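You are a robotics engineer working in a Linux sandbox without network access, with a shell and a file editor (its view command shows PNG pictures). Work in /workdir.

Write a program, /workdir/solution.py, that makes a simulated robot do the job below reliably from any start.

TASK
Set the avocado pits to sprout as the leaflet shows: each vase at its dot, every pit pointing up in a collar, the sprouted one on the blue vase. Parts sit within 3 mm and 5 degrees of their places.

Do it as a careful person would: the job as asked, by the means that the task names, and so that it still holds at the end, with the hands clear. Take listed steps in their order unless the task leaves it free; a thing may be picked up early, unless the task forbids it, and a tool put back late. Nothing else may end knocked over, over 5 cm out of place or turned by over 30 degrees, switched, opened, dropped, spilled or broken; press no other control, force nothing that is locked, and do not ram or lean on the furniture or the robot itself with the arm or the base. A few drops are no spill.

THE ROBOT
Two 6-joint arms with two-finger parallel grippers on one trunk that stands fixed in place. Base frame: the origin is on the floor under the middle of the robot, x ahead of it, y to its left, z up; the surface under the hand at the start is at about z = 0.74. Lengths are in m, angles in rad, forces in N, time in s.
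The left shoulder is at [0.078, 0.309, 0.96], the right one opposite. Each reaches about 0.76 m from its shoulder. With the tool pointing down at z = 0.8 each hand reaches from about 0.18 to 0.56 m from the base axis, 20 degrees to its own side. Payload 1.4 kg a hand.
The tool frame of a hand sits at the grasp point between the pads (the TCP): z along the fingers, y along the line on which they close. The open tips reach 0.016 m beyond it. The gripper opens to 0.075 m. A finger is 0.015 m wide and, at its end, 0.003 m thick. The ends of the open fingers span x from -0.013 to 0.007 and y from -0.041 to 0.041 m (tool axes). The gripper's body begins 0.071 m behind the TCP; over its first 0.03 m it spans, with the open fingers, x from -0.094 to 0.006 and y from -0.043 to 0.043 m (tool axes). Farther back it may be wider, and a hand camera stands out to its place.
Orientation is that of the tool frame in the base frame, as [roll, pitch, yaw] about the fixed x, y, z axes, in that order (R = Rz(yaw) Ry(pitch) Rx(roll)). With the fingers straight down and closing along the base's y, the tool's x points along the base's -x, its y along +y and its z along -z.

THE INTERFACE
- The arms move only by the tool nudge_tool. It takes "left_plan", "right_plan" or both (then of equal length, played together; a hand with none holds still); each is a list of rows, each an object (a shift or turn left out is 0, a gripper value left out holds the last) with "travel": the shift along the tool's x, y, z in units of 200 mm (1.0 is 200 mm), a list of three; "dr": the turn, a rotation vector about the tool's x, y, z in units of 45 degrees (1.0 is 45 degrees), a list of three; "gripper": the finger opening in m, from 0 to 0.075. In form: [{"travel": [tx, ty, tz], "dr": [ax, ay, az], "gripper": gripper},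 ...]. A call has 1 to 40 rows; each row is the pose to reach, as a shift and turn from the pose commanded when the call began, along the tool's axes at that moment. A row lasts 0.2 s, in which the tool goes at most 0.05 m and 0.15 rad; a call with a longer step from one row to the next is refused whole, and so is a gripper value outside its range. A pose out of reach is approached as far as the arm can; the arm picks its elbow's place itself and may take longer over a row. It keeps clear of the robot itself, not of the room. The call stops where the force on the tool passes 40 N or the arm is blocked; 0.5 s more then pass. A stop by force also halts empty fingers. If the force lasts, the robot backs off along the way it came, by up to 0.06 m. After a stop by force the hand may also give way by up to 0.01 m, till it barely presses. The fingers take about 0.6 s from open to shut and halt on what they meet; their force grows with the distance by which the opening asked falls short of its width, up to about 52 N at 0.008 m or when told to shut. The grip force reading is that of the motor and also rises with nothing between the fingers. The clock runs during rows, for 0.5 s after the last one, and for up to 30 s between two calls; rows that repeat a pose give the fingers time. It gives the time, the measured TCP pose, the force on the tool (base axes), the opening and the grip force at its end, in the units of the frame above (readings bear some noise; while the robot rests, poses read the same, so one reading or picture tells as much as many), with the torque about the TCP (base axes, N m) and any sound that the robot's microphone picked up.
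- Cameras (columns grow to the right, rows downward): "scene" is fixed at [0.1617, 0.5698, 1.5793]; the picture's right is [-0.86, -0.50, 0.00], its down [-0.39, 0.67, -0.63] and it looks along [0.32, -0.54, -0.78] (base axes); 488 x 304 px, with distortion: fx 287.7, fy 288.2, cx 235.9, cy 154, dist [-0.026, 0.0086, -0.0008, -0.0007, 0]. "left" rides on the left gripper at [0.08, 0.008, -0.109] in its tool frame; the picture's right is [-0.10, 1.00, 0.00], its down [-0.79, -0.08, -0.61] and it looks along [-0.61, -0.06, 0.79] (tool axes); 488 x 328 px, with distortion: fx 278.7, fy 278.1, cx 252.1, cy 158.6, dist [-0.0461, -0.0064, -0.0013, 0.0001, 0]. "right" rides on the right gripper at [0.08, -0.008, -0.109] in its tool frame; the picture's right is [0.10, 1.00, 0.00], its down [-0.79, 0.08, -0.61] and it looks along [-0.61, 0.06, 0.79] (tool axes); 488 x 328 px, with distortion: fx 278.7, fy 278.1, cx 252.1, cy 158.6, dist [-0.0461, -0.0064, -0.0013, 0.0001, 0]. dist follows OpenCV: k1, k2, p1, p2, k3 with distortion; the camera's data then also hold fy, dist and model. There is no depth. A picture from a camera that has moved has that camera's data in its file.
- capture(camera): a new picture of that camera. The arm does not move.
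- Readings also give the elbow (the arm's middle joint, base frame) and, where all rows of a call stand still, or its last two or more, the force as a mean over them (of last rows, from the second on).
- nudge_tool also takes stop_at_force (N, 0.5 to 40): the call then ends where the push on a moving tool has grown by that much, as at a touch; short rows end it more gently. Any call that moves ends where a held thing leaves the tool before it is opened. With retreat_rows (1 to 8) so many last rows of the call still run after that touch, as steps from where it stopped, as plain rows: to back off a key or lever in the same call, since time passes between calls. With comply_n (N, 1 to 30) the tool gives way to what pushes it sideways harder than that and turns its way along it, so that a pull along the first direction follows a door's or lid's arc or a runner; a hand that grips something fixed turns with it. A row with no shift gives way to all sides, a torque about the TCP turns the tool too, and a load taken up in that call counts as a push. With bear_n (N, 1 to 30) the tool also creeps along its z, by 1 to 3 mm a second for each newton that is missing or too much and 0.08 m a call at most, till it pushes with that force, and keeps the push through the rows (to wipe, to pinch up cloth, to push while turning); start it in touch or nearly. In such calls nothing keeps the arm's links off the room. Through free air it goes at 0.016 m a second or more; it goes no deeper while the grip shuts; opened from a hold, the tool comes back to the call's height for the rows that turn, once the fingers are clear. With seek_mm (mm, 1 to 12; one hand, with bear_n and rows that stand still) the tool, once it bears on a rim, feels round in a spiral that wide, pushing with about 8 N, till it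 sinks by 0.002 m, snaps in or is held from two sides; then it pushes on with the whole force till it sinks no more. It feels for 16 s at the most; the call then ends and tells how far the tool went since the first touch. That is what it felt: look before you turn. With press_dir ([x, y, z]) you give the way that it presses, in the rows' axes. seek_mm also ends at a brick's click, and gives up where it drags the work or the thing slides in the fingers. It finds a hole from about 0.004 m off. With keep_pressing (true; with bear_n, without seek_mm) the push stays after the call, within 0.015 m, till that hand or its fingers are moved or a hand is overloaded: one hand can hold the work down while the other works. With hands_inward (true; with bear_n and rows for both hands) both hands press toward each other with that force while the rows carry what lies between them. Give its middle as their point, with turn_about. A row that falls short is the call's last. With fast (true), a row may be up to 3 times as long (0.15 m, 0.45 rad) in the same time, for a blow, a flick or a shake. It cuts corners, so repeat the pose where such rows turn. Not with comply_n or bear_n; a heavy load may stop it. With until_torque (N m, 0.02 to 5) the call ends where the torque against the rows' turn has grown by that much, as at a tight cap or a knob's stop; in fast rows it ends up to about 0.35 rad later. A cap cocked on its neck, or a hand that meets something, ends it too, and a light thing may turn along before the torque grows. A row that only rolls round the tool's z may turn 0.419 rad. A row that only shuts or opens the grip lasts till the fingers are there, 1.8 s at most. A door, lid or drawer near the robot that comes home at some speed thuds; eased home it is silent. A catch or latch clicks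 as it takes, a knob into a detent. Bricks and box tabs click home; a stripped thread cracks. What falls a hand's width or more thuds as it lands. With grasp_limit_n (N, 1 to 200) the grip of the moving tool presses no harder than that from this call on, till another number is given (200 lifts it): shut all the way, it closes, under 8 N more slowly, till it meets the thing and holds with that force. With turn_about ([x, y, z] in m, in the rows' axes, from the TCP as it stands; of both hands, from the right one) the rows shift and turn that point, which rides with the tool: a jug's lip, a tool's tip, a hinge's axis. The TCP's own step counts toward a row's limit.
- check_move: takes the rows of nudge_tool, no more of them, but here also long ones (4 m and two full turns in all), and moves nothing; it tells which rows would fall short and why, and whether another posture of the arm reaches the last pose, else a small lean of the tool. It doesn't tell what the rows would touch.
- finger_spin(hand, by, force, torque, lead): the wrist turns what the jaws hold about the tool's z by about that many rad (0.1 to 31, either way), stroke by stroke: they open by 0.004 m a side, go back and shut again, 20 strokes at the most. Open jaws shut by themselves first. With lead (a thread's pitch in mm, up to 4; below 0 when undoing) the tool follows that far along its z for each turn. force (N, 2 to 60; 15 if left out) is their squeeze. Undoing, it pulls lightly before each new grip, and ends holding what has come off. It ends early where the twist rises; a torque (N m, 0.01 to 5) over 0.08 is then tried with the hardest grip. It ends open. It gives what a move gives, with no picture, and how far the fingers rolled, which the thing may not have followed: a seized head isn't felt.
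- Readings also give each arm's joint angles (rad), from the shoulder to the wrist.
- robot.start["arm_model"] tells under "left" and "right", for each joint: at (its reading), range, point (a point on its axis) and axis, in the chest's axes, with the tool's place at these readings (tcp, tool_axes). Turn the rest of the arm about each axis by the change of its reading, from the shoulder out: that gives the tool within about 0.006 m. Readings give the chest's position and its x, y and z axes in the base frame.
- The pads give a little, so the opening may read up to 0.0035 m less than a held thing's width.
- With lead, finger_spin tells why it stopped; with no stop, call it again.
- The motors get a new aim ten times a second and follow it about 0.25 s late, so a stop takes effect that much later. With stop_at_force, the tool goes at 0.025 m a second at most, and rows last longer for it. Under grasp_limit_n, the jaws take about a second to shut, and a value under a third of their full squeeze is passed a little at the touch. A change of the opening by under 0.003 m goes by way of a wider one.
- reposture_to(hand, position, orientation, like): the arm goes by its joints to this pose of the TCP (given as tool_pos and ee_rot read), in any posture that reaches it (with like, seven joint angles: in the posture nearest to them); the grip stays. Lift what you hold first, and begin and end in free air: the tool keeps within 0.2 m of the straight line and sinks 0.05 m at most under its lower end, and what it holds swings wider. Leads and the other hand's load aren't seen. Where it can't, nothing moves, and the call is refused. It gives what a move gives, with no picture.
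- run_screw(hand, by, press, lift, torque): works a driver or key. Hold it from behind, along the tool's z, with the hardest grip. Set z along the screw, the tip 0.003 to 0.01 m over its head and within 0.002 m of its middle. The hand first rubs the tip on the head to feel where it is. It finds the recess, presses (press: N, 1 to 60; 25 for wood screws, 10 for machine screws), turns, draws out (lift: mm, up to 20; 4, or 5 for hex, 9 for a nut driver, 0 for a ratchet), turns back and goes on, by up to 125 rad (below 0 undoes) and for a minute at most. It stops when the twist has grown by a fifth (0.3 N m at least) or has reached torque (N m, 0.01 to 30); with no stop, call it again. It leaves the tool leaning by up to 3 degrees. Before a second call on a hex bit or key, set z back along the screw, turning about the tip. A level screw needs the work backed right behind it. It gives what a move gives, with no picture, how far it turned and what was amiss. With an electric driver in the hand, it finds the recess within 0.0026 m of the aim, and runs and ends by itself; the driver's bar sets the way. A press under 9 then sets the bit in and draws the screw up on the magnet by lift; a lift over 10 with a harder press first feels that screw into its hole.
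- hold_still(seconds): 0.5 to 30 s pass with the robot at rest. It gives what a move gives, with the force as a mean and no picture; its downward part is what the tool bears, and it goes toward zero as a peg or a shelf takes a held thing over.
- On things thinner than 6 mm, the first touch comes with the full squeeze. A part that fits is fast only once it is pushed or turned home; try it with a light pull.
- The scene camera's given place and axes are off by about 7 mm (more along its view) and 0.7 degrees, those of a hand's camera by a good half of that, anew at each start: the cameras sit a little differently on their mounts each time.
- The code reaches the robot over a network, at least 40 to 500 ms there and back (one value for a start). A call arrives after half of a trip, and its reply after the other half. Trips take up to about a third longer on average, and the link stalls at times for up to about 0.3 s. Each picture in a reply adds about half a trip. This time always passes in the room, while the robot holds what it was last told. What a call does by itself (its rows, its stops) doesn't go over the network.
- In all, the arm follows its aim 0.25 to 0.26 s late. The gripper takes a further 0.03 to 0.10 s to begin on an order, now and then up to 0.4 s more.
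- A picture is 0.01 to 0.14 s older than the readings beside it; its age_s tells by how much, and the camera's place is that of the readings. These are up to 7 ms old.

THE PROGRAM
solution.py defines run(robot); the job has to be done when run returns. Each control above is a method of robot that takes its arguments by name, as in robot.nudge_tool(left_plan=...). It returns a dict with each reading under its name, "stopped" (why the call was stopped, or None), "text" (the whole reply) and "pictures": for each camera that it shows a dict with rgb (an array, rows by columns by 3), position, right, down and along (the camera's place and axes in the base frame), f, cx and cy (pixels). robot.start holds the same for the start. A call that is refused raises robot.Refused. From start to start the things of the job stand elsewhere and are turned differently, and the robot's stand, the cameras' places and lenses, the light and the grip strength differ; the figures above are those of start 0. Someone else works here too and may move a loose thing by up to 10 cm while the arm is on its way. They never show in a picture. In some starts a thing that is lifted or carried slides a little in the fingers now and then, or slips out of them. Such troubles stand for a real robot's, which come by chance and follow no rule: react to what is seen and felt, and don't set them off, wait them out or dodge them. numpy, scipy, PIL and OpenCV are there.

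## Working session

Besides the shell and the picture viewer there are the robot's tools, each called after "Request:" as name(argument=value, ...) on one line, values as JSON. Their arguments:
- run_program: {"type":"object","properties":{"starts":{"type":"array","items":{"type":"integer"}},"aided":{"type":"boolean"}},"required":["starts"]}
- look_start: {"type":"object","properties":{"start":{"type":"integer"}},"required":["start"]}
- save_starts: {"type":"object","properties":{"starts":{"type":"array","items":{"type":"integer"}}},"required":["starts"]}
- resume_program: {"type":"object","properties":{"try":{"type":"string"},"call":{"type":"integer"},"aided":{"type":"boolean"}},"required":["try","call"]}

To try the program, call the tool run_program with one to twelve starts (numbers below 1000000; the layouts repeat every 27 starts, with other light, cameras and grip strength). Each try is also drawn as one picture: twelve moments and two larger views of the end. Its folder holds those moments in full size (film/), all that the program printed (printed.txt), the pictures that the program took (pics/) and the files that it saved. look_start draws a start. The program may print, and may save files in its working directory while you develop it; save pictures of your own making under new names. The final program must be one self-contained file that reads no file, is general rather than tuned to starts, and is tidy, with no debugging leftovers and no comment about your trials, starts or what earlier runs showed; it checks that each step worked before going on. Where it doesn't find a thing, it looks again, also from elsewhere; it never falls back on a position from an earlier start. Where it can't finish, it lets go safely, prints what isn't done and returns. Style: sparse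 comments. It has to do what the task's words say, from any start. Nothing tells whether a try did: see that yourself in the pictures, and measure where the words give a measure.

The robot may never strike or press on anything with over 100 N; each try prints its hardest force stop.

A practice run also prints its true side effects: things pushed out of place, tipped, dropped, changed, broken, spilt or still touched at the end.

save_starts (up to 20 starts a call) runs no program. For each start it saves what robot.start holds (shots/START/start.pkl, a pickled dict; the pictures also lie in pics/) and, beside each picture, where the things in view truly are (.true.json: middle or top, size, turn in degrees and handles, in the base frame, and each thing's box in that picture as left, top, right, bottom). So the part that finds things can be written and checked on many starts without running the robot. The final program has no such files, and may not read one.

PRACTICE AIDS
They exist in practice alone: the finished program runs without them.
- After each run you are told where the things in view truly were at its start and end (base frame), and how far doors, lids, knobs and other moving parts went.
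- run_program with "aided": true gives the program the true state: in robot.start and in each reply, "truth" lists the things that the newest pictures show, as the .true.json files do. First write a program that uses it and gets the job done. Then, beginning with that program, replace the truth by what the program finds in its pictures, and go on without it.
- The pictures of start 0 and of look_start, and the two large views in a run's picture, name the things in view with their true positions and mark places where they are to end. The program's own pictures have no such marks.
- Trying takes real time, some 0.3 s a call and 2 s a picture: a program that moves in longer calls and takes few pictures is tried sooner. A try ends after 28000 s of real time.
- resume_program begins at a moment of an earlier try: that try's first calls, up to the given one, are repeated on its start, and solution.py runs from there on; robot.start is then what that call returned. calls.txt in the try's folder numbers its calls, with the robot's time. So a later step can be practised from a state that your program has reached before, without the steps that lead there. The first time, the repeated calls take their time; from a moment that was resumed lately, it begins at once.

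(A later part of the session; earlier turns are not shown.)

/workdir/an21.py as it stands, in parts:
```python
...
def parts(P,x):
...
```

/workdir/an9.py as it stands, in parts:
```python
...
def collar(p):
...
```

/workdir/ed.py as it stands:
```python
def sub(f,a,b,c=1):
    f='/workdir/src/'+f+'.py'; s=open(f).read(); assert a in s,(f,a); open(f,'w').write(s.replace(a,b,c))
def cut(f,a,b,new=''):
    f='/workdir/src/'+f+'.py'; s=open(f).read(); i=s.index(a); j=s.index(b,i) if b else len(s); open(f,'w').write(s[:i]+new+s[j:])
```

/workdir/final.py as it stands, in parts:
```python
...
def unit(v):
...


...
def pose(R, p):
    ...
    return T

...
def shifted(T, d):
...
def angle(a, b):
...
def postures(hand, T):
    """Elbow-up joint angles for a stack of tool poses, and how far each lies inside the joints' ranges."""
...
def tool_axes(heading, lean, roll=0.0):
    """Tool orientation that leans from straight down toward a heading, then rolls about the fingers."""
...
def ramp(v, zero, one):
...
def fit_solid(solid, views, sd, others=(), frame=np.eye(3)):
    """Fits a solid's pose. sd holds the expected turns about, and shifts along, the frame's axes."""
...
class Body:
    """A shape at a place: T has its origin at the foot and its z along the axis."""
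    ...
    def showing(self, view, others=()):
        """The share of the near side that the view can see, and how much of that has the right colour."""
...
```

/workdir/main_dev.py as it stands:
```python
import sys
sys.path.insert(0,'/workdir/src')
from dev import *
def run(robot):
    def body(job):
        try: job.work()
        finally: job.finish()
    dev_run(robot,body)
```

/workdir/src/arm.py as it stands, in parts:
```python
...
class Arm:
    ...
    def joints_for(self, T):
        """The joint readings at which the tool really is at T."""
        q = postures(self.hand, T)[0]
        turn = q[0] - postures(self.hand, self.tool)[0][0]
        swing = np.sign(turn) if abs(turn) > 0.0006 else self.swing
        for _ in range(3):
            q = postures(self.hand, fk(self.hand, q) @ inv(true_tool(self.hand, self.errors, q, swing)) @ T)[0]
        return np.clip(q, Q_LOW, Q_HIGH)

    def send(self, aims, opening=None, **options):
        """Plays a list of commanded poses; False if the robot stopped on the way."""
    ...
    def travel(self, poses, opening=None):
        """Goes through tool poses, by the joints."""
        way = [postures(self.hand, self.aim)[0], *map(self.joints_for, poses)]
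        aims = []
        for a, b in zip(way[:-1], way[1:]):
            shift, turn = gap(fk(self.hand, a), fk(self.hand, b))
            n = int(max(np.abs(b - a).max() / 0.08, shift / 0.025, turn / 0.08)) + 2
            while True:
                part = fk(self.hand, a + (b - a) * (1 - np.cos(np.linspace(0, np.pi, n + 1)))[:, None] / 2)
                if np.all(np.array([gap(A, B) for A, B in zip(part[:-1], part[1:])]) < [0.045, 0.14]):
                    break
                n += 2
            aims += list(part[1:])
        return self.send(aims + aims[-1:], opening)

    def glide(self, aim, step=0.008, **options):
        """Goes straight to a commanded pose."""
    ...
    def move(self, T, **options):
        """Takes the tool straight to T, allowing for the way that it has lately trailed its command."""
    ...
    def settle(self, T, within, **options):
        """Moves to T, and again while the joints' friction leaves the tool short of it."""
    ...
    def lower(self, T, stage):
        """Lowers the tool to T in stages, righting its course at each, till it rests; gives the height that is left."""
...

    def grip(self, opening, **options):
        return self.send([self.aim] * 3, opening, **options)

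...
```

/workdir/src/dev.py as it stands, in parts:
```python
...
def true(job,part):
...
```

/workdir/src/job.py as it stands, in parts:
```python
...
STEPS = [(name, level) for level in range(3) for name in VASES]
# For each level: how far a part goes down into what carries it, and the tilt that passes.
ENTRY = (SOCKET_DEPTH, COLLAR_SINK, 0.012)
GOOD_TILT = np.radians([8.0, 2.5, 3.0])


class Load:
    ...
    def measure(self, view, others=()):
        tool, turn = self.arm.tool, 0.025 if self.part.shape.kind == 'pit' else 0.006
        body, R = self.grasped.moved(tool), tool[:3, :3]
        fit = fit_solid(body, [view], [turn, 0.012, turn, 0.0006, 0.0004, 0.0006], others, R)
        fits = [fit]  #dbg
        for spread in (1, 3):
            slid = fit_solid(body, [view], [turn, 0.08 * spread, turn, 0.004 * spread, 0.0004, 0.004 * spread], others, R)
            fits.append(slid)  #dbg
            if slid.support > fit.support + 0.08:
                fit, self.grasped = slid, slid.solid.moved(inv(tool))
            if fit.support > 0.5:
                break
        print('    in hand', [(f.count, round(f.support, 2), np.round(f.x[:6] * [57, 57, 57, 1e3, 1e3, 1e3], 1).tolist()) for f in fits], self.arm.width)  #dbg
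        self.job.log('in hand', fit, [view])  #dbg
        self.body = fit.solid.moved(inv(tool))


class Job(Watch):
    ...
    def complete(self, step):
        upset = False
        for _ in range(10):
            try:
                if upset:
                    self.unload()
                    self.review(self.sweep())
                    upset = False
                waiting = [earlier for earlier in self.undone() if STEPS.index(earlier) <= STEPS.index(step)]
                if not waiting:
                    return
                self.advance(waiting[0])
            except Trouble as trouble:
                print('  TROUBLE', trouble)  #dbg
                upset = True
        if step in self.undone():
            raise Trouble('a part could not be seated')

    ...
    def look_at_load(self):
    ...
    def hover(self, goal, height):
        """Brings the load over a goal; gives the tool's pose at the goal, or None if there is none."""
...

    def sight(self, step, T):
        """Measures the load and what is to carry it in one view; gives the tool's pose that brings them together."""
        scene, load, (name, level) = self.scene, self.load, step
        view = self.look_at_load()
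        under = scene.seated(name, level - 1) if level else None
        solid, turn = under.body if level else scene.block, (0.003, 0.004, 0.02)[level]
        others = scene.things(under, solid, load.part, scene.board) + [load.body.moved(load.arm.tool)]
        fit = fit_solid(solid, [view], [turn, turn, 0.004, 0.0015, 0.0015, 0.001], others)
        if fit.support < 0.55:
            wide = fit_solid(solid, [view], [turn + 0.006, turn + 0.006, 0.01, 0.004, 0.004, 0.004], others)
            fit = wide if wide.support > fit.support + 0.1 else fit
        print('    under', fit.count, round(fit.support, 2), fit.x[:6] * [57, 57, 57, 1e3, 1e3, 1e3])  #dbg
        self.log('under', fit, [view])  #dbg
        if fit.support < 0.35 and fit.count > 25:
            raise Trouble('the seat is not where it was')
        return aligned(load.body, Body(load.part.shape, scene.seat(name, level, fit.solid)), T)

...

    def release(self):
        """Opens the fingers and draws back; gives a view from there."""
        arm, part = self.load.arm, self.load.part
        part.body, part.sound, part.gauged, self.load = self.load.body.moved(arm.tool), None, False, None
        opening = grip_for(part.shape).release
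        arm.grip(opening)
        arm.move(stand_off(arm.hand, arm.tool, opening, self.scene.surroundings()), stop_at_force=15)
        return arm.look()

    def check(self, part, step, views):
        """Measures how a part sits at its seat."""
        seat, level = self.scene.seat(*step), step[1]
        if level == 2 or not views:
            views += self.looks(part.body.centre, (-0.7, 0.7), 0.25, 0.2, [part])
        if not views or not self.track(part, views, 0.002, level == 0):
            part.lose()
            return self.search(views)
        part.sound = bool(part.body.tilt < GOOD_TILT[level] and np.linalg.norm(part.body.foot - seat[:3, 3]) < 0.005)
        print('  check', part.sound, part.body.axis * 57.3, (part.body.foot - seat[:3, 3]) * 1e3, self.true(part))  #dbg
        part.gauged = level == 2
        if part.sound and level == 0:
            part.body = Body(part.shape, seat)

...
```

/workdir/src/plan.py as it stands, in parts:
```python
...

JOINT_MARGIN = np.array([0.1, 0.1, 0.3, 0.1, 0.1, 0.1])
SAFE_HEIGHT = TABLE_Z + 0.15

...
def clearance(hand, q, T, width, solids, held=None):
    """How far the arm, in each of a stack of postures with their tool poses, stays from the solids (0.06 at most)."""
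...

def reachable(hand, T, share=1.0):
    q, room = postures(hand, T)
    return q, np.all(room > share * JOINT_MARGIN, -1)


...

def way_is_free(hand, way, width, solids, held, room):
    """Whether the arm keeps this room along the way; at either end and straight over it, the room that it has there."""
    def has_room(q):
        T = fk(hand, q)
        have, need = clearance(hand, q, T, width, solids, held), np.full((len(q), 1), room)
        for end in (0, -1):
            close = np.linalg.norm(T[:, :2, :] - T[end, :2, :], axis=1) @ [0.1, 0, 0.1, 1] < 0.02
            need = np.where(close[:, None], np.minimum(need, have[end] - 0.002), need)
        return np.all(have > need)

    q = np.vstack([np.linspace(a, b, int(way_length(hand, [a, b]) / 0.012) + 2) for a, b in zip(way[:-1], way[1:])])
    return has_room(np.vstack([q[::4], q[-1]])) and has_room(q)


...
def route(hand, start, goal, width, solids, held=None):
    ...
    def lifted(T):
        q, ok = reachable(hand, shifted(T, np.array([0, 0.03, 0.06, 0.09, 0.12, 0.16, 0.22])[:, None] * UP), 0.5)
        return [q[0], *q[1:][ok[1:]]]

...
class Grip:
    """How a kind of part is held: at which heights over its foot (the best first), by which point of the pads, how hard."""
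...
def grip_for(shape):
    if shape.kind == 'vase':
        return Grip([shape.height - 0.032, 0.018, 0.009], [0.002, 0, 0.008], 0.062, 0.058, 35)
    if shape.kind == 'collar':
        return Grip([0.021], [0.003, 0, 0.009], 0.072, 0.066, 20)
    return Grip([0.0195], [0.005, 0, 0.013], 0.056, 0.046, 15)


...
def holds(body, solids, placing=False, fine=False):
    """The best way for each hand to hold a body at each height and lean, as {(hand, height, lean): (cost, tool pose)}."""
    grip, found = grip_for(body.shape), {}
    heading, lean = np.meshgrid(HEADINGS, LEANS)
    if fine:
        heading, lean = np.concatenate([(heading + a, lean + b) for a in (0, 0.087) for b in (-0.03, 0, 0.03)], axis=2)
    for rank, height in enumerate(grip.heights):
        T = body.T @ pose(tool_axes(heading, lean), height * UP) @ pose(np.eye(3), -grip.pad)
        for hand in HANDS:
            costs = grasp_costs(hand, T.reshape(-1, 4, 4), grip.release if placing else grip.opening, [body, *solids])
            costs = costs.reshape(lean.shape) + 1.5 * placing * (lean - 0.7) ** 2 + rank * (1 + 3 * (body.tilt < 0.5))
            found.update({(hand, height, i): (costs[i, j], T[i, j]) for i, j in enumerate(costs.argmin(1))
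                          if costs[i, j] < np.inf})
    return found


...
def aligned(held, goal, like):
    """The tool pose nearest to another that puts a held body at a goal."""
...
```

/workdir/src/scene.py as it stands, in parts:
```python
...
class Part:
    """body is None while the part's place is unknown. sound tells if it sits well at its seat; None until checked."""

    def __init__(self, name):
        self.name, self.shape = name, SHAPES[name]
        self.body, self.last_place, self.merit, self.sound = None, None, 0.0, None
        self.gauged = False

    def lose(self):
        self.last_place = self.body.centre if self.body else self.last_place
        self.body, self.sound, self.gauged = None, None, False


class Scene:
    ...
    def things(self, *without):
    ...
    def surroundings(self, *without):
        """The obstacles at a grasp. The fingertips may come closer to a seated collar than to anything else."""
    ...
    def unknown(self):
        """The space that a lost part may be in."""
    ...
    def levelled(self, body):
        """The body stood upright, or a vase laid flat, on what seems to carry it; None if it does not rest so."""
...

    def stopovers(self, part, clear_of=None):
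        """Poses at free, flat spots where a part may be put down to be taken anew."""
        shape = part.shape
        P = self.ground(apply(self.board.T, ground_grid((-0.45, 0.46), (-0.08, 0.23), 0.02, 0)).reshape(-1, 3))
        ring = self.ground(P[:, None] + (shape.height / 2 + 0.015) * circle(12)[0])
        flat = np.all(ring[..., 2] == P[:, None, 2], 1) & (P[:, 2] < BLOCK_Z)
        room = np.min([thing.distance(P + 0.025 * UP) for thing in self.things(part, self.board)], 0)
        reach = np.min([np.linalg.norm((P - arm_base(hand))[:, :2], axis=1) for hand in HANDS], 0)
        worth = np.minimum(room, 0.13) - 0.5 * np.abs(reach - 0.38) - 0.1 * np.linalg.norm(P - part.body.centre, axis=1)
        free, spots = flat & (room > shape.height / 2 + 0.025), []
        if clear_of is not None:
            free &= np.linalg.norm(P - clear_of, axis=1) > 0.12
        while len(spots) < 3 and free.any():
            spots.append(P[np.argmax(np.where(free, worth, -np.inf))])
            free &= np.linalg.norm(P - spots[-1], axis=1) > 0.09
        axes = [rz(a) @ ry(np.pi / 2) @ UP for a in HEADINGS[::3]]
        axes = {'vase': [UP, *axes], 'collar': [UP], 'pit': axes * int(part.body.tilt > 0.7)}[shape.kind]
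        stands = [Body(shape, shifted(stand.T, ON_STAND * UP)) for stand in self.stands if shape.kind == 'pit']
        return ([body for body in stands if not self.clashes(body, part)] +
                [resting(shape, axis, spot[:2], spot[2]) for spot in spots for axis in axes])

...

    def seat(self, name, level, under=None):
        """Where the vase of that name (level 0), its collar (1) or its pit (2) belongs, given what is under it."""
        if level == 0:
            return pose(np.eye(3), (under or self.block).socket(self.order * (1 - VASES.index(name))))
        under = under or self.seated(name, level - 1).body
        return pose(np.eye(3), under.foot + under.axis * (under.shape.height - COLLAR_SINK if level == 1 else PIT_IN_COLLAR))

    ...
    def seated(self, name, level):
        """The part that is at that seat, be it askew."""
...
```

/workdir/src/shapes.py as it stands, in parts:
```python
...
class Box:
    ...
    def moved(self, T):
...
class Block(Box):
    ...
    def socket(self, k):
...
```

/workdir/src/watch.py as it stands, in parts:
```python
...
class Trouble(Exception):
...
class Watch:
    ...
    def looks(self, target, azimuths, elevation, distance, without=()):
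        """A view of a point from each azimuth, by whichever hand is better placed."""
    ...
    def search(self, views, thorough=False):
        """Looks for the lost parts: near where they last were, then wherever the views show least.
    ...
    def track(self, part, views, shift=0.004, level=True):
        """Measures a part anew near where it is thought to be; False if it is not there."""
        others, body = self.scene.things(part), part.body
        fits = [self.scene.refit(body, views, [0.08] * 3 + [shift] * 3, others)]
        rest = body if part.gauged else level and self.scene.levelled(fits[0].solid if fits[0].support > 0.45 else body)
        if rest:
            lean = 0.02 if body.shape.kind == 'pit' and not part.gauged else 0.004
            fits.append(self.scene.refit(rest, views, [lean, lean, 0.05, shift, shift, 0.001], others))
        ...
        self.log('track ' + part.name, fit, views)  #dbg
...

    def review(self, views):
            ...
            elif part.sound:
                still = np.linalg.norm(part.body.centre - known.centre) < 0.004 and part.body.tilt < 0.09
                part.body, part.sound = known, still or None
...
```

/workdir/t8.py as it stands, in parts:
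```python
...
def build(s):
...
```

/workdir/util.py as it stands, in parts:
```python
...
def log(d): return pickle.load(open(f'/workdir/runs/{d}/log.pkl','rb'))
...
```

View /workdir/v/sheet.png

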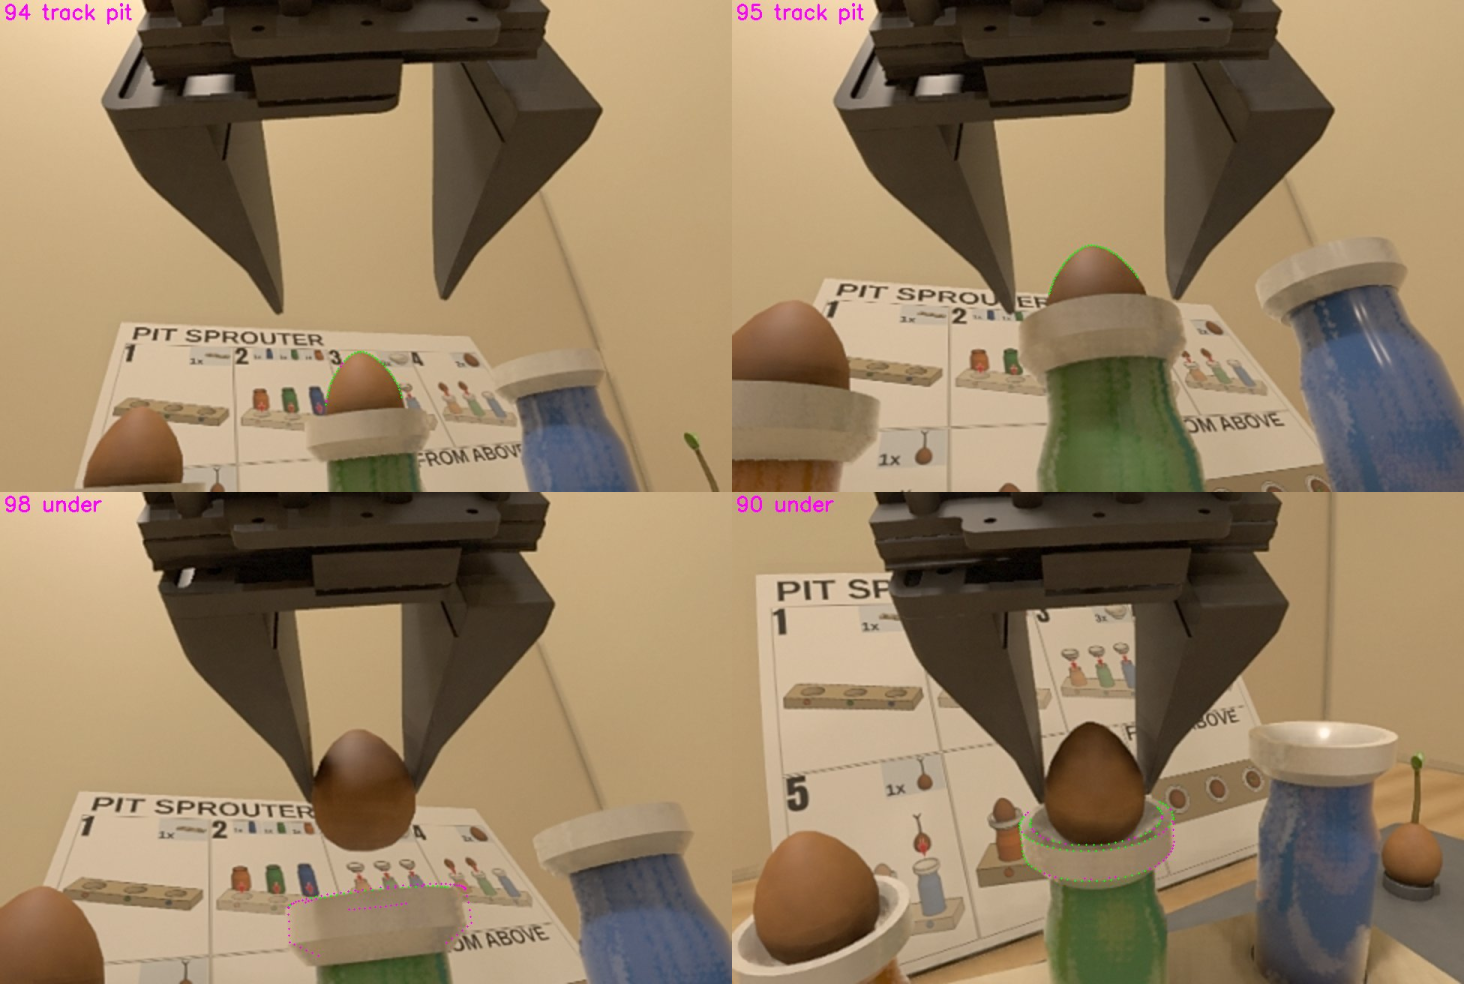

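```bash
cd /workdir; for r in 018_start7 018_start15 018_start24 019_start0 019_start21 019_start24 019_start3; do echo $r; awk '/^ ?\(/{printf "\n  %s%s L%s:",$1,$2,$10} /under/{for(i=1;i<=NF;i++) if($i=="under") printf " %s/%s",$(i+2),$(i+1)} /TROUBLE/{printf " TROUBLE"}' runs/$r/full.txt | tr -d "'" | tr '\n' '|' | sed 's/  */ /g'; echo; done
```

```text
018_start7
| (orange,0) L40: 0.98/46 0.8/56 0.78/57 0.77/61 0.83/59 0.84/59 0.85/57 0.76/63 0.75/57 0.75/57 0.83/56 0.76/62 0.82/55 0.83/55 0.78/57 0.82/70| (green,0) L40: 0.85/63 0.77/82 0.71/87 0.76/83 0.77/76 0.77/74 0.73/78 0.77/97| (blue,0) L42:| (blue,0) L29: 0.99/15 0.82/22 0.87/26 0.8/57| (orange,1) L25: 0.52/105 0.55/92 0.5/41 0.59/40| (green,1) L25: 0.5/104 0.45/94 0.43/97 0.53/50| (blue,1) L25: 0.64/96 0.57/95 0.66/71 0.62/61| (orange,2) L40: 0.76/153 0.74/141 0.75/132 0.72/131| (green,2) L40: 0.75/152 0.75/139 0.78/133 0.77/126| (blue,2) L55: 0.78/189 0.67/163 0.54/141 0.57/118
018_start15
| (orange,0) L40: 0.95/100 0.88/99 0.79/105 0.81/102| (green,0) L40: 0.95/84 0.93/89 0.9/92 0.83/102| (blue,0) L45:| (blue,0) L30: 0.0/0 0.0/2 0.0/4 0.78/27| (orange,1) L25: 0.51/107 0.51/97 0.62/72 0.57/48| (green,1) L25: TROUBLE| (green,1) L25: 0.47/99 0.51/94 0.48/59 0.56/56| (blue,1) L40: 0.68/103 0.71/97 0.65/87 0.66/80| (orange,2) L40: 0.67/167 0.67/145 0.68/135 0.72/149| (green,2) L40: 0.77/156 0.76/140 0.77/125 0.76/130| (blue,2) L55: 0.62/190 0.58/166 0.5/143 0.5/124
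018_start24
| (orange,0) L40: 0.93/60 0.75/62 0.71/65 0.78/70| (green,0) L40: 0.88/69 0.87/86 0.82/92 0.76/93 0.83/89 0.83/89 0.75/91 0.83/102| (blue,0) L43:| (blue,0) L19: 0.0/5 0.0/11 0.82/20 0.83/70| (orange,1) L25: 0.63/108 0.54/98 0.66/53 0.72/45| (green,1) L25: 0.6/114 0.62/106 0.65/71 0.7/64| (blue,1) L52: 0.67/108 0.69/111 0.8/76 0.76/66| (orange,2) L40: 0.75/155 0.71/140 0.68/139 0.71/133| (green,2) L55: 0.65/172 0.67/153 0.6/128 0.48/113| (blue,2) L60: 0.15/180 TROUBLE| (orange,0) L15: 0.91/74 0.77/68 0.68/63 0.27/62 TROUBLE| (orange,0) L24: 0.86/77 0.82/80 0.75/65 0.26/61 TROUBLE| (orange,0) L24: 0.88/75 0.83/81 0.76/64 0.25/61 TROUBLE| (orange,0) L24: 0.88/74 0.84/81 0.75/63 0.26/62 TROUBLE| (orange,0) L24: 0.9/75 0.83/75 0.74/63 0.25/62 TROUBLE| (orange,0) L24: 0.9/72 0.79/68 0.77/64 0.68/61 0.82/71 0.82/71 0.19/86 TROUBLE| (orange,0) L24: 0.9/71 0.85/77 0.75/64 0.28/61 TROUBLE| (orange,0) L24: 0.87/75 0.8/88 0.8/66 0.34/61 TROUBLE
019_start0
| (orange,0) L60: 0.83/48 0.8/58 0.61/61 0.77/46 0.76/46 0.76/46| (green,0) L50:| (green,0) L50: 0.85/70 0.77/81 0.8/84 0.84/76 0.83/76 0.83/76| (blue,0) L11:| (blue,0) L19:| (blue,0) L25: 0.0/9 0.0/10 0.53/19| (orange,1) L40: 0.62/96 0.65/100 0.66/102 0.58/100 0.6/99 0.67/69| (green,1) L55: 0.56/115 0.58/96 0.55/107| (blue,1) L50: 0.53/113 0.7/94 0.64/101 0.65/91 0.65/91 0.58/97| (orange,2) L45: TROUBLE| (orange,2) L45: 0.63/172 0.65/147 0.64/137| (orange,2) L43: 0.64/174 0.65/156 0.49/129| (orange,2) L79: 0.6/179 0.39/111 0.34/84 TROUBLE TROUBLE TROUBLE TROUBLE TROUBLE TROUBLE TROUBLE
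019_start21
| (orange,0) L40: TROUBLE| (orange,0) L40: 0.93/118 0.73/123 0.74/124 0.88/115 0.89/115 0.88/115 0.84/109 0.85/109 0.85/109| (green,0) L35: 0.92/89 0.87/100 0.86/103 0.85/93 0.85/93 0.85/93 0.86/101 0.86/101 0.87/102 0.86/91 0.86/91 0.86/91 0.83/96 0.87/98 0.81/102| (blue,0) L40: 0.97/15 0.89/19 0.81/23| (orange,1) L25: 0.48/107 0.34/91 TROUBLE| (orange,1) L25: 0.37/112 0.31/90 TROUBLE| (orange,1) L25: 0.49/108 0.41/93 0.24/36 TROUBLE| (orange,1) L25: 0.46/113 0.39/90 0.45/92| (green,1) L25: 0.48/112 0.48/105 0.39/54| (blue,1) L18: 0.73/99 0.72/102 0.67/78| (orange,2) L25: 0.74/130 0.72/128 0.73/118| (green,2) L40: 0.6/152 0.54/140 0.66/134| (blue,2) L55: 0.77/198 0.7/170 0.53/135| (blue,2) L69: 0.68/196 0.62/180 0.7/126
019_start24
| (orange,0) L40: 0.91/57 0.75/62 0.76/64| (green,0) L40: TROUBLE| (green,0) L40: 0.84/70 0.83/88 0.78/93 TROUBLE TROUBLE| (blue,0) L45:| (blue,0) L19: 0.0/2 0.0/4 0.0/10| (orange,1) L25: 0.61/106 0.58/96 0.72/46| (green,1) L25: 0.65/113 0.6/108 0.64/73| (blue,1) L52: 0.65/112 0.69/107 0.69/72| (orange,2) L40: 0.75/159 0.7/138 0.71/140| (green,2) L55: 0.66/176 0.69/150 0.61/127| (blue,2) L60: 0.09/158 TROUBLE| (blue,2) L56: 0.62/180 0.53/167 0.66/128
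019_start3
| (orange,0) L29: 0.93/107 0.89/107 0.91/103 0.88/106 0.88/106 0.89/105| (green,0) L40: 0.99/76 0.9/86 0.88/91| (blue,0) L47:| (blue,0) L25: 0.0/0 0.0/0 0.0/0 0.0/0 0.0/0 0.0/0| (orange,1) L25: 0.55/103 0.51/97 0.6/51| (green,1) L40: 0.69/110 0.69/101 0.68/94| (blue,1) L40: 0.68/109 0.68/97 0.62/79| (orange,2) L35:| (orange,2) L30: 0.64/137 0.66/131 0.73/122| (orange,2) L32: 0.6/141 0.69/134 0.71/127| (green,2) L55: 0.66/178 0.61/145 0.33/116 TROUBLE| (green,2) L32: 0.68/144 0.71/134 0.78/136| (green,2) L32:| (green,2) L41: 0.7/150 0.66/140 0.69/127| (green,2) L47: 0.72/160 0.64/135 0.73/128| (green,2) L44: 0.68/155 0.74/135 0.74/129| (green,2) L36: 0.85/137 0.64/128 0.81/117| (green,2) L44: 0.73/158 0.7/135 0.67/127| (green,2) L39:
```

```bash
cd /workdir; rm -rf src_bak2; cp -r src src_bak2; python - <<'E'
from ed import *
sub('plan',"JOINT_MARGIN = np.array([0.1, 0.1, 0.3, 0.1, 0.1, 0.1])\n","""JOINT_MARGIN = np.array([0.1, 0.1, 0.48, 0.1, 0.1, 0.1])
""")
sub('plan',"    return q, np.all(room > share * JOINT_MARGIN, -1)","    return q, np.all(room > share * JOINT_MARGIN, -1) & (room[..., 2] > 1.5 * LEAST_BEND)")
sub('kin',"Q_LOW = ","# The arm sways when its elbow is straighter than this.\nLEAST_BEND = 0.26\nQ_LOW = ")
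sub('arm',"        return np.clip(q, Q_LOW, Q_HIGH)","        return np.clip(q + max(FORE_BEND + LEAST_BEND - q[2], 0) * np.array([0, -0.5, 1, -0.5, 0, 0]), Q_LOW, Q_HIGH)")
sub('arm',"""        return self.send(aims + aims[-1:], opening)
""","""        arrived = self.send(aims + aims[-1:], opening)
        for _ in range(4):
            if arrived and gap(self.read, self.aim)[0] > 0.005:
                print('    late', (self.read - self.aim)[:3, 3] * 1e3, self.q[2])  #dbg
                arrived = self.send([self.aim] * 3)
        return arrived
""")
sub('arm',"    def grip(self","""    def alight(self, T):
        \"\"\"Comes straight down on T without pressing, anew if it lands to one side; gives the height that is left.\"\"\"
        for _ in range(5):
            self.settle(shifted(T, 0.0025 * UP), 0.0008)
            self.glide(shifted(self.aim, (T - self.tool)[2, 3] * UP), 0.001, stop_at_force=12)
            miss = (self.tool - T)[:3, 3]
            print('      alight', miss * 1e3, self.force)  #dbg
            if np.hypot(*miss[:2]) < 0.001 and miss[2] < 0.001:
                break
        return miss[2]

    def grip(self""")
sub('plan',"Grip([0.0195], [0.005, 0, 0.013], 0.056, 0.046, 15)","Grip([0.0205], [0.005, 0, 0.013], 0.05, 0.044, 15)")
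sub('plan',"""            costs = costs.reshape(lean.shape) + 1.5 * placing * (lean - 0.7) ** 2 + rank * (1 + 3 * (body.tilt < 0.5))
""","""            costs = costs.reshape(lean.shape) + placing * blind + rank * (1 + 3 * (body.tilt < 0.5))
""")
sub('plan',"""    for rank, height in enumerate(grip.heights):
""","""    # At a steep lean the camera is too low to see into a vase's mouth or a collar.
    blind = 1.5 * (lean - 0.7) ** 2 + 12 * ramp(lean, 0.8, 1.25) * (body.shape.kind != 'vase')
    for rank, height in enumerate(grip.heights):
""")
sub('watch',"rest = body if part.gauged else level and self.scene.levelled(fits[0].solid if fits[0].support > 0.45 else body)","rest = level and (body if part.gauged else self.scene.levelled(fits[0].solid if fits[0].support > 0.45 else body))")
sub('watch',"part.body.tilt < 0.09","part.body.tilt < 0.075")
cut('job',"    def sight(self","    def release(self",'''    def sight(self, step, T, carrier):
        """Measures the load and its carrier in one view; gives the tool's pose that joins them, and the carrier."""
        scene, load, (name, level) = self.scene, self.load, step
        view, known = self.look_at_load(), scene.carrier(*step)
        others = [thing for thing in scene.things(load.part, scene.board) if thing is not known]
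        others.append(load.body.moved(load.arm.tool))
        turn = (0.003, 0.004, 0.012)[level]
        fit = fit_solid(carrier, [view], [turn, turn, 0.004, 0.0015, 0.0015, 0.001], others)
        if fit.support < 0.55:
            wide = fit_solid(known, [view], [turn + 0.006, turn + 0.006, 0.01, 0.004, 0.004, 0.004], others)
            fit = wide if wide.support > fit.support + 0.1 else fit
        print('    under', fit.count, round(fit.support, 2), (fit.solid.centre - known.centre) * 1e3, level == 1 and fit.solid.showing(view, others))  #dbg
        self.log('under', fit, [view])  #dbg
        if fit.support > 0.3:
            carrier = fit.solid
        elif carrier is known and fit.count > 25 and not (level == 1 and known.showing(view, others)[1] > 0.4):
            raise Trouble('the seat is not where it was')
        return aligned(load.body, Body(load.part.shape, scene.seat(name, level, carrier)), T), carrier

    def seat(self, step):
        """Takes the load down into its seat; False if it will not go."""
        arm, level, carrier = self.load.arm, step[1], self.scene.carrier(*step)
        T = self.hover(Body(self.load.part.shape, self.scene.seat(*step)), ENTRY[level] + 0.018)
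        if T is None:
            return False
        ahead = unit(np.cross(T[:3, 1], UP))
        for offset in (0, 0, 0.0013, -0.0013, 0.0026, -0.0026):
            for height in (ENTRY[level] + 0.006, 0.004 if level else ENTRY[level] + 0.0025):
                T, carrier = self.sight(step, T, carrier)
                arm.lower(shifted(T, offset * ahead + height * UP), 0.006)
            T, carrier = self.sight(step, T, carrier)
            T = shifted(T, offset * ahead)
            left = arm.alight(T) if level == 2 else arm.lower(T, 0.003)
            print('  down', (arm.tool - T)[:3, 3] * 1e3, self.true(self.load.part))  #dbg
            if left < 0.004:
                return True
            arm.move(shifted(T, (ENTRY[level] + 0.012) * UP))
        return False

    def put_down(self, landings):
        """Sets the load on the first of some landings, or else of the free spots, that the hand can reach."""
        load, part = self.load, self.load.part
        as_held = [tool_axes(heading, 0.5) @ load.body.axis for heading in (0, 0.7, -0.7)]
        for landing in landings + self.scene.stopovers(part) + self.scene.stopovers(part, axes=as_held):
            T = self.hover(landing, 0.025)
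            if T is not None:
                self.look_at_load()
                load.arm.lower(shifted(aligned(load.body, landing, T), -0.001 * UP), 0.005)
                views = [self.release()]
                if not (self.gauge(part, views) if part.shape.kind == 'pit' else self.track(part, views, 0.006)):
                    part.lose()
                    self.search(views)
                return
        raise Trouble('there is no place to put the part down')

''')
cut('job',"    def check(self","        print('  check'",'''    def gauge(self, part, views):
        """Measures a part's attitude from two sides, adding to the views; False if it is not there."""
        views += self.looks(part.body.centre, (-0.7, 0.7), 0.25, 0.2, [part])
        part.gauged = bool(views) and self.track(part, views, 0.003, level=False)
        return part.gauged

    def check(self, part, step, views):
        """Measures how a part sits at its seat."""
        seat, level = self.scene.seat(*step), step[1]
        if not (self.gauge(part, views) if level == 2 or not views else self.track(part, views, 0.002, level == 0)):
            part.lose()
            return self.search(views)
        part.checks += 1
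        good_tilt = min(GOOD_TILT[level] + 0.007 * (part.checks - 1), max(GOOD_TILT[level], FAIR_TILT))
        part.sound = bool(part.body.tilt < good_tilt and np.linalg.norm(part.body.foot - seat[:3, 3]) < 0.005)
''')
sub('job',"        part.gauged = level == 2\n","")
sub('job',"""# For each level: how far a part goes down into what carries it, and the tilt that passes.
ENTRY = (SOCKET_DEPTH, COLLAR_SINK, 0.012)
GOOD_TILT = np.radians([8.0, 2.5, 3.0])
""","""# For each level: how far a part goes down into what carries it, and the tilt that passes at a first check.
ENTRY = (SOCKET_DEPTH, COLLAR_SINK, 0.012)
GOOD_TILT, FAIR_TILT = np.radians([8.0, 2.5, 3.2]), np.radians(4.1)
""")
sub('job',"        for _ in range(10):\n            try:","        for _ in range(14):\n            try:")
sub('scene',"        self.gauged = False\n","        self.gauged, self.checks = False, 0\n")
sub('scene','''"""body is None while the part's place is unknown. sound tells if it sits well at its seat; None until checked."""''','''"""body is None while the part's place is unknown. sound tells if it sits well at its seat; None until checked.

    gauged tells that its attitude is known better than a single view shows it.
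    """''')
sub('scene','''    def seat(self, name, level, under=None):
        """Where the vase of that name (level 0), its collar (1) or its pit (2) belongs, given what is under it."""
        if level == 0:
            return pose(np.eye(3), (under or self.block).socket(self.order * (1 - VASES.index(name))))
        under = under or self.seated(name, level - 1).body
''','''    def carrier(self, name, level):
        return self.seated(name, level - 1).body if level else self.block

    def seat(self, name, level, under=None):
        """Where the vase of that name (level 0), its collar (1) or its pit (2) belongs, given what is under it."""
        under = under or self.carrier(name, level)
        if level == 0:
            return pose(np.eye(3), under.socket(self.order * (1 - VASES.index(name))))
''')
sub('scene',"def stopovers(self, part, clear_of=None):","def stopovers(self, part, clear_of=None, axes=None):")
sub('scene',"""        axes = [rz(a) @ ry(np.pi / 2) @ UP for a in HEADINGS[::3]]
        axes = {'vase': [UP, *axes], 'collar': [UP], 'pit': axes * int(part.body.tilt > 0.7)}[shape.kind]
""","""        lying = [rz(a) @ ry(np.pi / 2) @ UP for a in HEADINGS[::3]]
        axes = axes or {'vase': [UP, *lying], 'collar': [UP], 'pit': lying * int(part.body.tilt > 0.7)}[shape.kind]
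""")
sub('job',"        for spread in (1, 3):\n","        for spread in (1, 3, 6):\n")
sub('job',"[turn, 0.08 * spread, turn, 0.004 * spread, 0.0004, 0.004 * spread]","[turn, 0.08 * spread, turn, slide, 0.0004, slide]")
sub('job',"            slid = fit_solid","            slide = min(0.004 * spread, self.part.shape.height / 6)\n            slid = fit_solid")
sub('job',"            if fit.support > 0.5:\n","            if fit.support > (0.75 if self.part.shape.kind == 'pit' else 0.5):\n")
E
cat t8.py; grep -h "in hand" runs/019_start21/full.txt | sed -E 's/.*in hand \[\(([0-9]+), ([0-9.]+),.*\] (0\.[0-9]+)$/\2:\3/' | tr '\n' ' '
```

```text
from util import *
from job import *
import time
MOUTH={(0,'blue'):90,(6,'blue'):90,(7,'blue'):90,(8,'blue'):90,(3,'orange'):90,(19,'orange'):90,(3,'blue'):0,(15,'blue'):0,(24,'blue'):0,(26,'blue'):0,(20,'green'):180,(25,'green'):180,(16,'blue'):0}
def build(s):
    T=truth(s); get=lambda w:[t for t in T if w in t['name']]
    b=(get('board') or [dict(centre=np.array(get('sprouted')[0]['centre'])-[.081,-.21,0],yaw=-90)])[0]; sc=Scene(Board.at([*b['centre'][:2],np.radians(b['yaw']%180)]))
    k=get('block')[0]; sc.block=Block.at([*k['centre'][:2],np.radians(k['yaw']%180)]); sc.order=1 if k['yaw']<0 else -1
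    x,y,_=apply(sc.board.T,[.0,-.18,0]); sc.leaflet=Leaflet.at([x,y,np.pi/2])
    l=get('leaflet') or ({7:[.814,.068,-90],15:[.809,.015,-92],24:[.802,-.015,-86]}.get(s) and [dict(centre={7:[.814,.068],15:[.809,.015],24:[.802,-.015]}[s],yaw={7:-90,15:-92,24:-86}[s])])
    l=[t for t in l or [] if 'sprouter' in t.get('name','sprouter')]
    if l: a=np.radians(l[0]['yaw']%180); sc.leaflet=Leaflet.at([l[0]['centre'][0]-.097*np.sin(a),l[0]['centre'][1]+.097*np.cos(a),a])
    pools={n:get(w) for n,w in dict(orange='orange',green='green',blue='blue',collar='collar',pit='plain',sprout='sprouted').items()}
    for p in sc.parts:
        t=pools[p.name].pop(); ax=rz(np.radians(MOUTH.get((s,p.name),180)))@ry(np.radians(t['tilt']*(t['tilt']>2)))@UP
        p.body=Body(p.shape,pose(upright(ax),np.array(t['centre'])-ax*(.0425 if p.name=='sprout' else p.shape.height/2)))
    sc.note_stands(); return sc
def displace(sc,p,rng):
    for _ in range(100):
        a=rng.uniform(0,6.28); d=rng.uniform(.04,.1); c=p.body.centre+d*np.array([np.cos(a),np.sin(a),0]); g=sc.ground(c)
        if g[2]>BOARD_Z or sc.ground(c+.03*circle(8)[0])[:,2].ptp()>0 if hasattr(np.ndarray,'ptp') and 0 else (g[2]>BOARD_Z or np.ptp(sc.ground(c+.024*circle(8)[0])[:,2])>0): continue
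        b=resting(p.shape,p.body.axis if p.shape.kind=='vase' else UP,c[:2],g[2]); P=apply(b.T,b.shape.skin)
        if min(t.distance(P).min() for t in sc.things(p,sc.board))>.005: p.body=b; return
def simulate(s,rng=None):
    sc=build(s); out=[]; w=Watch.__new__(Watch); w.scene=sc
    if rng:
        for p in sc.parts[:6]:
            if rng.random()<.4: displace(sc,p,rng)
    for step in STEPS:
        for n in range(6):
            plan=sc.next_carry(*step)
            if not plan: return out+['FAIL%s'%(step,),str([p.body.centre for p in sc.candidates(*step)])],sc
            p,c=plan; direct=np.allclose(c.landing.T,sc.seat(*step)); held=p.body.moved(inv(c.pick)); g=grip_for(p.shape)
            away=stand_off(c.hand,c.pick,g.opening,sc.surroundings()); r1=route(c.hand,w.park(c.hand),away,g.opening,w.obstacles(c.hand))
            p.body=None; cost,T=set_down(c.hand,held,c.landing,sc.surroundings()); r2=route(c.hand,shifted(c.pick,LIFT*UP),shifted(T,.03*UP),.05,w.obstacles(c.hand),held)
            p.body=c.landing; p.sound=direct
            if not direct or c.cost>4 or not r1 or not r2 or cost==np.inf: out.append('%s%d:%s%s%s %.1f%s'%(step[0][0],step[1],p.name[0],c.hand[0].upper(),'' if direct else '>%d'%np.degrees(c.landing.tilt),c.cost,'' if r1 and r2 and cost<np.inf else ' NOROUTE%d%d'%(bool(r1),bool(r2))))
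            if direct: break
        else: return out+['LOOP'],sc
    return out,sc
if __name__=='__main__':
    seed=int(sys.argv[1])
    for s in (map(int,sys.argv[2:]) if sys.argv[2:] else range(27)):
        t=time.time(); print(s,' | '.join(simulate(s,np.random.default_rng(seed*100+s) if seed else None)[0]),'%.0fs'%(time.time()-t),flush=True)
0.53:0.0461 0.53:0.0461 0.54:0.0461 0.53:0.0461 0.32:0.0461 0.51:0.0461 0.5:0.0461 0.44:0.0461 0.59:0.0461 0.59:0.0461 0.49:0.046 0.52:0.046 0.48:0.046 0.43:0.046 0.42:0.0459 0.45:0.0459 0.41:0.0459 0.47:0.0459 0.44:0.0459 0.45:0.0459 0.38:0.0459 0.53:0.0459 0.52:0.0459 0.5:0.0459 0.51:0.0459 0.49:0.0459 0.52:0.0463 0.56:0.0463 0.56:0.0463 0.52:0.0463 0.71:0.0531 0.52:0.0531 0.52:0.0531 0.7:0.0531 0.74:0.0524 0.5:0.0524 0.55:0.0524 0.71:0.0524 0.73:0.0524 0.5:0.0524 0.54:0.0524 0.57:0.052 0.7:0.052 0.72:0.0528 0.47:0.0528 0.51:0.0528 0.45:0.0528 0.65:0.0521 0.59:0.0521 0.52:0.0521 0.55:0.0521 0.74:0.0526 0.6:0.0525 0.62:0.0525 0.58:0.0525 0.93:0.0339 0.91:0.0339 0.91:0.0339 0.88:0.0339 0.96:0.0339 0.87:0.0332 0.92:0.0332 0.94:0.0332 0.91:0.0346 0.93:0.0349 0.93:0.0349 0.9:0.0349 0.94:0.0342 0.94:0.0342 0.93:0.0342 0.93:0.0342 
```

```bash
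cd /workdir; export OMP_NUM_THREADS=1 OPENBLAS_NUM_THREADS=1; (python t8.py 0 $(seq 0 13) > v/a.txt 2>&1 &  python t8.py 0 $(seq 14 26) > v/b.txt 2>&1; wait); cat v/a.txt v/b.txt | grep -v "^    route"; cp main_dev.py solution.py
```

```text
0 b0:bL>90 0.5 | g1:cR 6.2 | g2:pR 5.5 | b2:sR>0 0.3 | b2:sL 8.3 7s
1  3s
2 b2:sR>0 0.4 3s
3 b0:bL>89 2.7 | o2:pR>0 0.0 9s
4 o2:pR>0 0.0 3s
5 b1:cR 5.0 3s
6 b0:bL>90 0.6 7s
7 b0:bL>89 2.4 7s
8 b0:bL>89 1.1 | b2:sL 5.5 7s
9  3s
10 b1:cR 4.4 | o2:pR>0 0.0 5s
11 o2:pR>0 0.0 4s
12 o2:pR>0 0.0 3s
13 b2:sR 5.4 2s
14  3s
15 b0:bL>90 2.8 7s
16 b0:bL>90 0.2 7s
17  4s
18  4s
19 o0:oL 5.1 | o2:pR>0 0.0 6s
20 g0:gL>90 0.2 | o2:pR>0 0.0 8s
21  5s
22 b2:sR>0 0.4 3s
23  3s
24 FAIL('blue', 0) | [array([0.77, 0.23, 0.76])] 2s
25 g0:gL>89 0.3 | o2:pR>0 0.0 8s
26 b0:bL>90 2.5 8s
```

```bash
cd /workdir; export OMP_NUM_THREADS=1 OPENBLAS_NUM_THREADS=1; python - <<'E'
from ed import *
sub('plan',"JOINT_MARGIN = np.array([0.1, 0.1, 0.48, 0.1, 0.1, 0.1])","JOINT_MARGIN = np.array([0.1, 0.1, 0.32, 0.1, 0.1, 0.1])")
cut('plan',"def reachable","def way_is_free",'''def reachable(hand, T, share=1.0, bend=LEAST_BEND + 0.04):
    q, room = postures(hand, T)
    return q, np.all(room > share * JOINT_MARGIN, -1) & (room[..., 2] > bend)


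def strain(q):
    """How awkward postures are: near a joint's end, stretched out, or with the wrist turned far."""
    room = np.minimum(q - Q_LOW, Q_HIGH - q) - JOINT_MARGIN
    ends = np.sum(ramp(room, 0.3, 0.0) ** 2 + ramp(room, 0.0, -0.05), -1)
    return ends + 3 * ramp(q[..., 2] - FORE_BEND, 0.8, 0.3) ** 2 + 0.25 * q[..., 4] ** 2 + 0.15 * q[..., 5] ** 2


''')
sub('plan',"[:, None] * UP), 0.5)\n        return [q[0]","[:, None] * UP), 0.5, 0.45)\n        return [q[0]")
sub('kin',"LEAST_BEND = 0.26","LEAST_BEND = 0.24")
E
(python t8.py 0 0 3 5 8 10 13 > v/a.txt 2>&1 &  python t8.py 0 15 19 24 26 > v/b.txt 2>&1; wait); cat v/a.txt v/b.txt
```

```text
    route 0.018 4
0 b0:bL>90 0.5 | g1:cR 6.0 | g2:pR 5.4 | b2:sR>0 0.2 | b2:sL 8.3 7s
    route 0.018 4
    route 0.02 5
3 b0:bL>89 2.6 | o2:pR>0 0.0 9s
    route 0.018 4
    route 0.018 4
    route 0.018 4
5 b1:cR 4.8 4s
    route 0.018 4
8 b0:bL>89 1.2 | b2:sL 4.9 8s
    route 0.018 4
    route 0.018 4
10 b1:cR 4.4 | o2:pR>0 0.0 4s
    route 0.018 4
    route 0.018 4
13 b2:sR 5.5 2s
    route 0.018 4
15 b0:bL>90 2.9 7s
    route 0.02 5
    route 0.018 4
    route 0.018 4
19 o0:oL 5.1 | o2:pR>0 0.0 6s
24 b0:bL>90 17.1 | b2:sR>0 0.3 9s
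    route 0.018 4
26 b0:bL>90 2.5 8s
```

```bash
cd /workdir; cat t7.py | head -40; cat > t11.py <<'E'
from t8 import *
sc=build(24); p=sc.parts[2]; print(p.body.centre,p.body.axis,sc.leaflet.centre, sc.block.centre,[q.body.centre for q in sc.parts[:2]])
for q,n in zip(sc.parts[:2],VASES): q.body=Body(q.shape,sc.seat(n,0)); q.sound=True
S=sc.surroundings(p)
for k,(c,T) in sorted(holds(p.body,S,fine=True).items(),key=lambda x:x[1][0])[:8]:
    q,room=postures(k[0],T[None]); r=clearance(k[0],q,T[None],.062,S)[0]
    print(k,round(c,1),'lean',np.degrees(angle(T[:3,2],-UP)).round(),'z',T[:3,2],'room',room[0],'tips %.1f rest %.1f'%(r[:2*len(FINGER)].min()*1e3,r[2*len(FINGER):].min()*1e3),r[2*len(FINGER):].argmin()-len(PALM))
E
python t11.py; ls runs/019_start24/film | head -20
```

```text
from t8 import *
def scene_of(d):
    sc=pickle.load(open(f'runs/{d}/scene.pkl','rb'))
    for p in sc.parts:
        p.shape=SHAPES[p.name]
        if p.body: p.body=Body(p.shape,p.body.T)
    return sc
def why(body,solids,placing=False):
  grip=grip_for(body.shape); heading,lean=np.meshgrid(HEADINGS,LEANS)
  for height in grip.heights:
    T=(body.T@pose(tool_axes(heading,lean),height*UP)@pose(np.eye(3),-grip.pad)).reshape(-1,4,4)
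    for hand in HANDS:
        q,ok=reachable(hand,T); ok2=ok&(T[:,2,2]<-.15)&(abs(T[:,2,1])<.8); ok3=ok2&reachable(hand,shifted(T,LIFT*UP),.6)[1]
        if ok.any(): print(height,hand,ok.sum(),ok2.sum(),ok3.sum())
        k=np.flatnonzero(ok3)
        if len(k):
            room=clearance(hand,q[k],T[k],grip.release if placing else grip.opening,[body,*solids]); tips,rest=room[:,:2*len(FINGER)].min(1),room[:,2*len(FINGER):].min(1)
            for j in np.argsort(-np.minimum(tips+.004,rest))[:3]: print('   ',np.degrees([heading.ravel()[k[j]],lean.ravel()[k[j]],angle(T[k[j],:3,2],-UP)]),'tips %.1f rest %.1f'%(tips[j]*1e3,rest[j]*1e3),room[j].argmin()-2*len(FINGER)-len(PALM),q[k[j]])
if __name__=='__main__':
    for s in (7,15,24,8):
        sc=build(s); p=sc.parts[2]; print(s,p.body.centre,p.body.axis,sc.board.centre); why(p.body,sc.surroundings(p))
[0.77 0.23 0.76] [1. 0. 0.] [ 0.79 -0.02  0.88] [0.53 0.1  0.77] [array([0.51, 0.32, 0.79]), array([0.44, 0.22, 0.8 ])]
('left', 0.009, 56) 14.8 lean 45.0 z [ 0.67 -0.26 -0.7 ] room [2.48 0.68 0.39 1.15 1.29 1.81] tips 3.0 rest 2.7 7
00_0s.png
01_25s.png
02_77s.png
03_102s.png
04_145s.png
05_186s.png
06_263s.png
07_336s.png
08_477s.png
09_595s.png
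10_781s.png
11_839s.png
```

```bash
cd /workdir; grep -n -A8 "('blue', 0)" runs/019_start24/full.txt | head -24 | cut -c1-150; python - <<'E'
import cv2
im=cv2.imread('/workdir/shots/24/pics/000_scene.png'); cv2.imwrite('/workdir/v/a.png',cv2.resize(im,None,fx=2.5,fy=2.5,interpolation=cv2.INTER_CUBIC))
E
```

```text
115: ('blue', 0) blue left cost 15.7 h 0.009 lean 45 stopover t 350
116-    track blue [(114, 0.75, 0.74, 89.9), (114, 0.76, 0.74, 90.0)] [-0.73 -0.34 -0.11]
117-[104]    track blue [(114, 0.93, 0.38, 90.8), (114, 0.88, 0.4, 90.1)] [-1.04 -1.16 -0.04]
118-[105]    at [-1.22 -0.34 -0.52] [ 2.9  0.3 -0.9]
119-    shut 0.0458 [1.3  0.16 0.35]
120-    in hand [(104, 0.73, [0.0, 0.1, 0.0, 0.6, 0.1, 0.3]), (104, 0.85, [0.1, 1.2, 0.1, 1.7, 0.1, 0.2])] 0.0458
121-[106]    in hand [(105, 0.85, [0.0, 0.6, 0.0, 0.2, 0.1, 0.3]), (104, 0.9, [0.0, 0.4, 0.0, 0.0, 0.0, 0.5])] 0.0459
122-[107]      lower [-0.24 -0.44 21.75] [ 0.8  0.8 -1.1] lag -0.5
123-      lower [ 0.03  0.21 15.86] [-0.9 -0.1 -0.8] lag -1.3
--
131: ('blue', 0) blue left cost 0.7 h 0.077 lean 19 direct t 397
132-    track blue [(91, 0.86, 0.92, 91.8), (94, 0.76, 0.88, 90.0)] [-0.56 -1.63 -0.3 ]
133-[109]    track blue [(131, 0.85, 0.8, 89.1), (129, 0.82, 0.78, 90.0)] [0.81 0.66 0.29]
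134-[110]    at [ 0.12  0.16 -0.01] [-0.1  0.   0. ]
135-    shut 0.0463 [ 0.65 -0.71  0.95]
136-    in hand [(113, 0.84, [0.2, 0.5, -0.5, 0.9, -0.0, 0.9]), (110, 0.81, [0.0, 3.5, -0.1, -0.8, -0.2, 1.3])] 0.0463
137-[111]    in hand [(115, 0.9, [0.1, 1.0, -0.3, 0.7, -0.0, 1.4]), (110, 0.92, [0.1, 1.4, -0.3, 0.2, -0.0, 1.8])] 0.046
138-[112]    under 2 0.0 [0. 0. 0. 0. 0. 0.]
139-[113]      lower [-0.41  0.68  0.36] [ 0.2 -0.1 -0.1] lag -5.1
```

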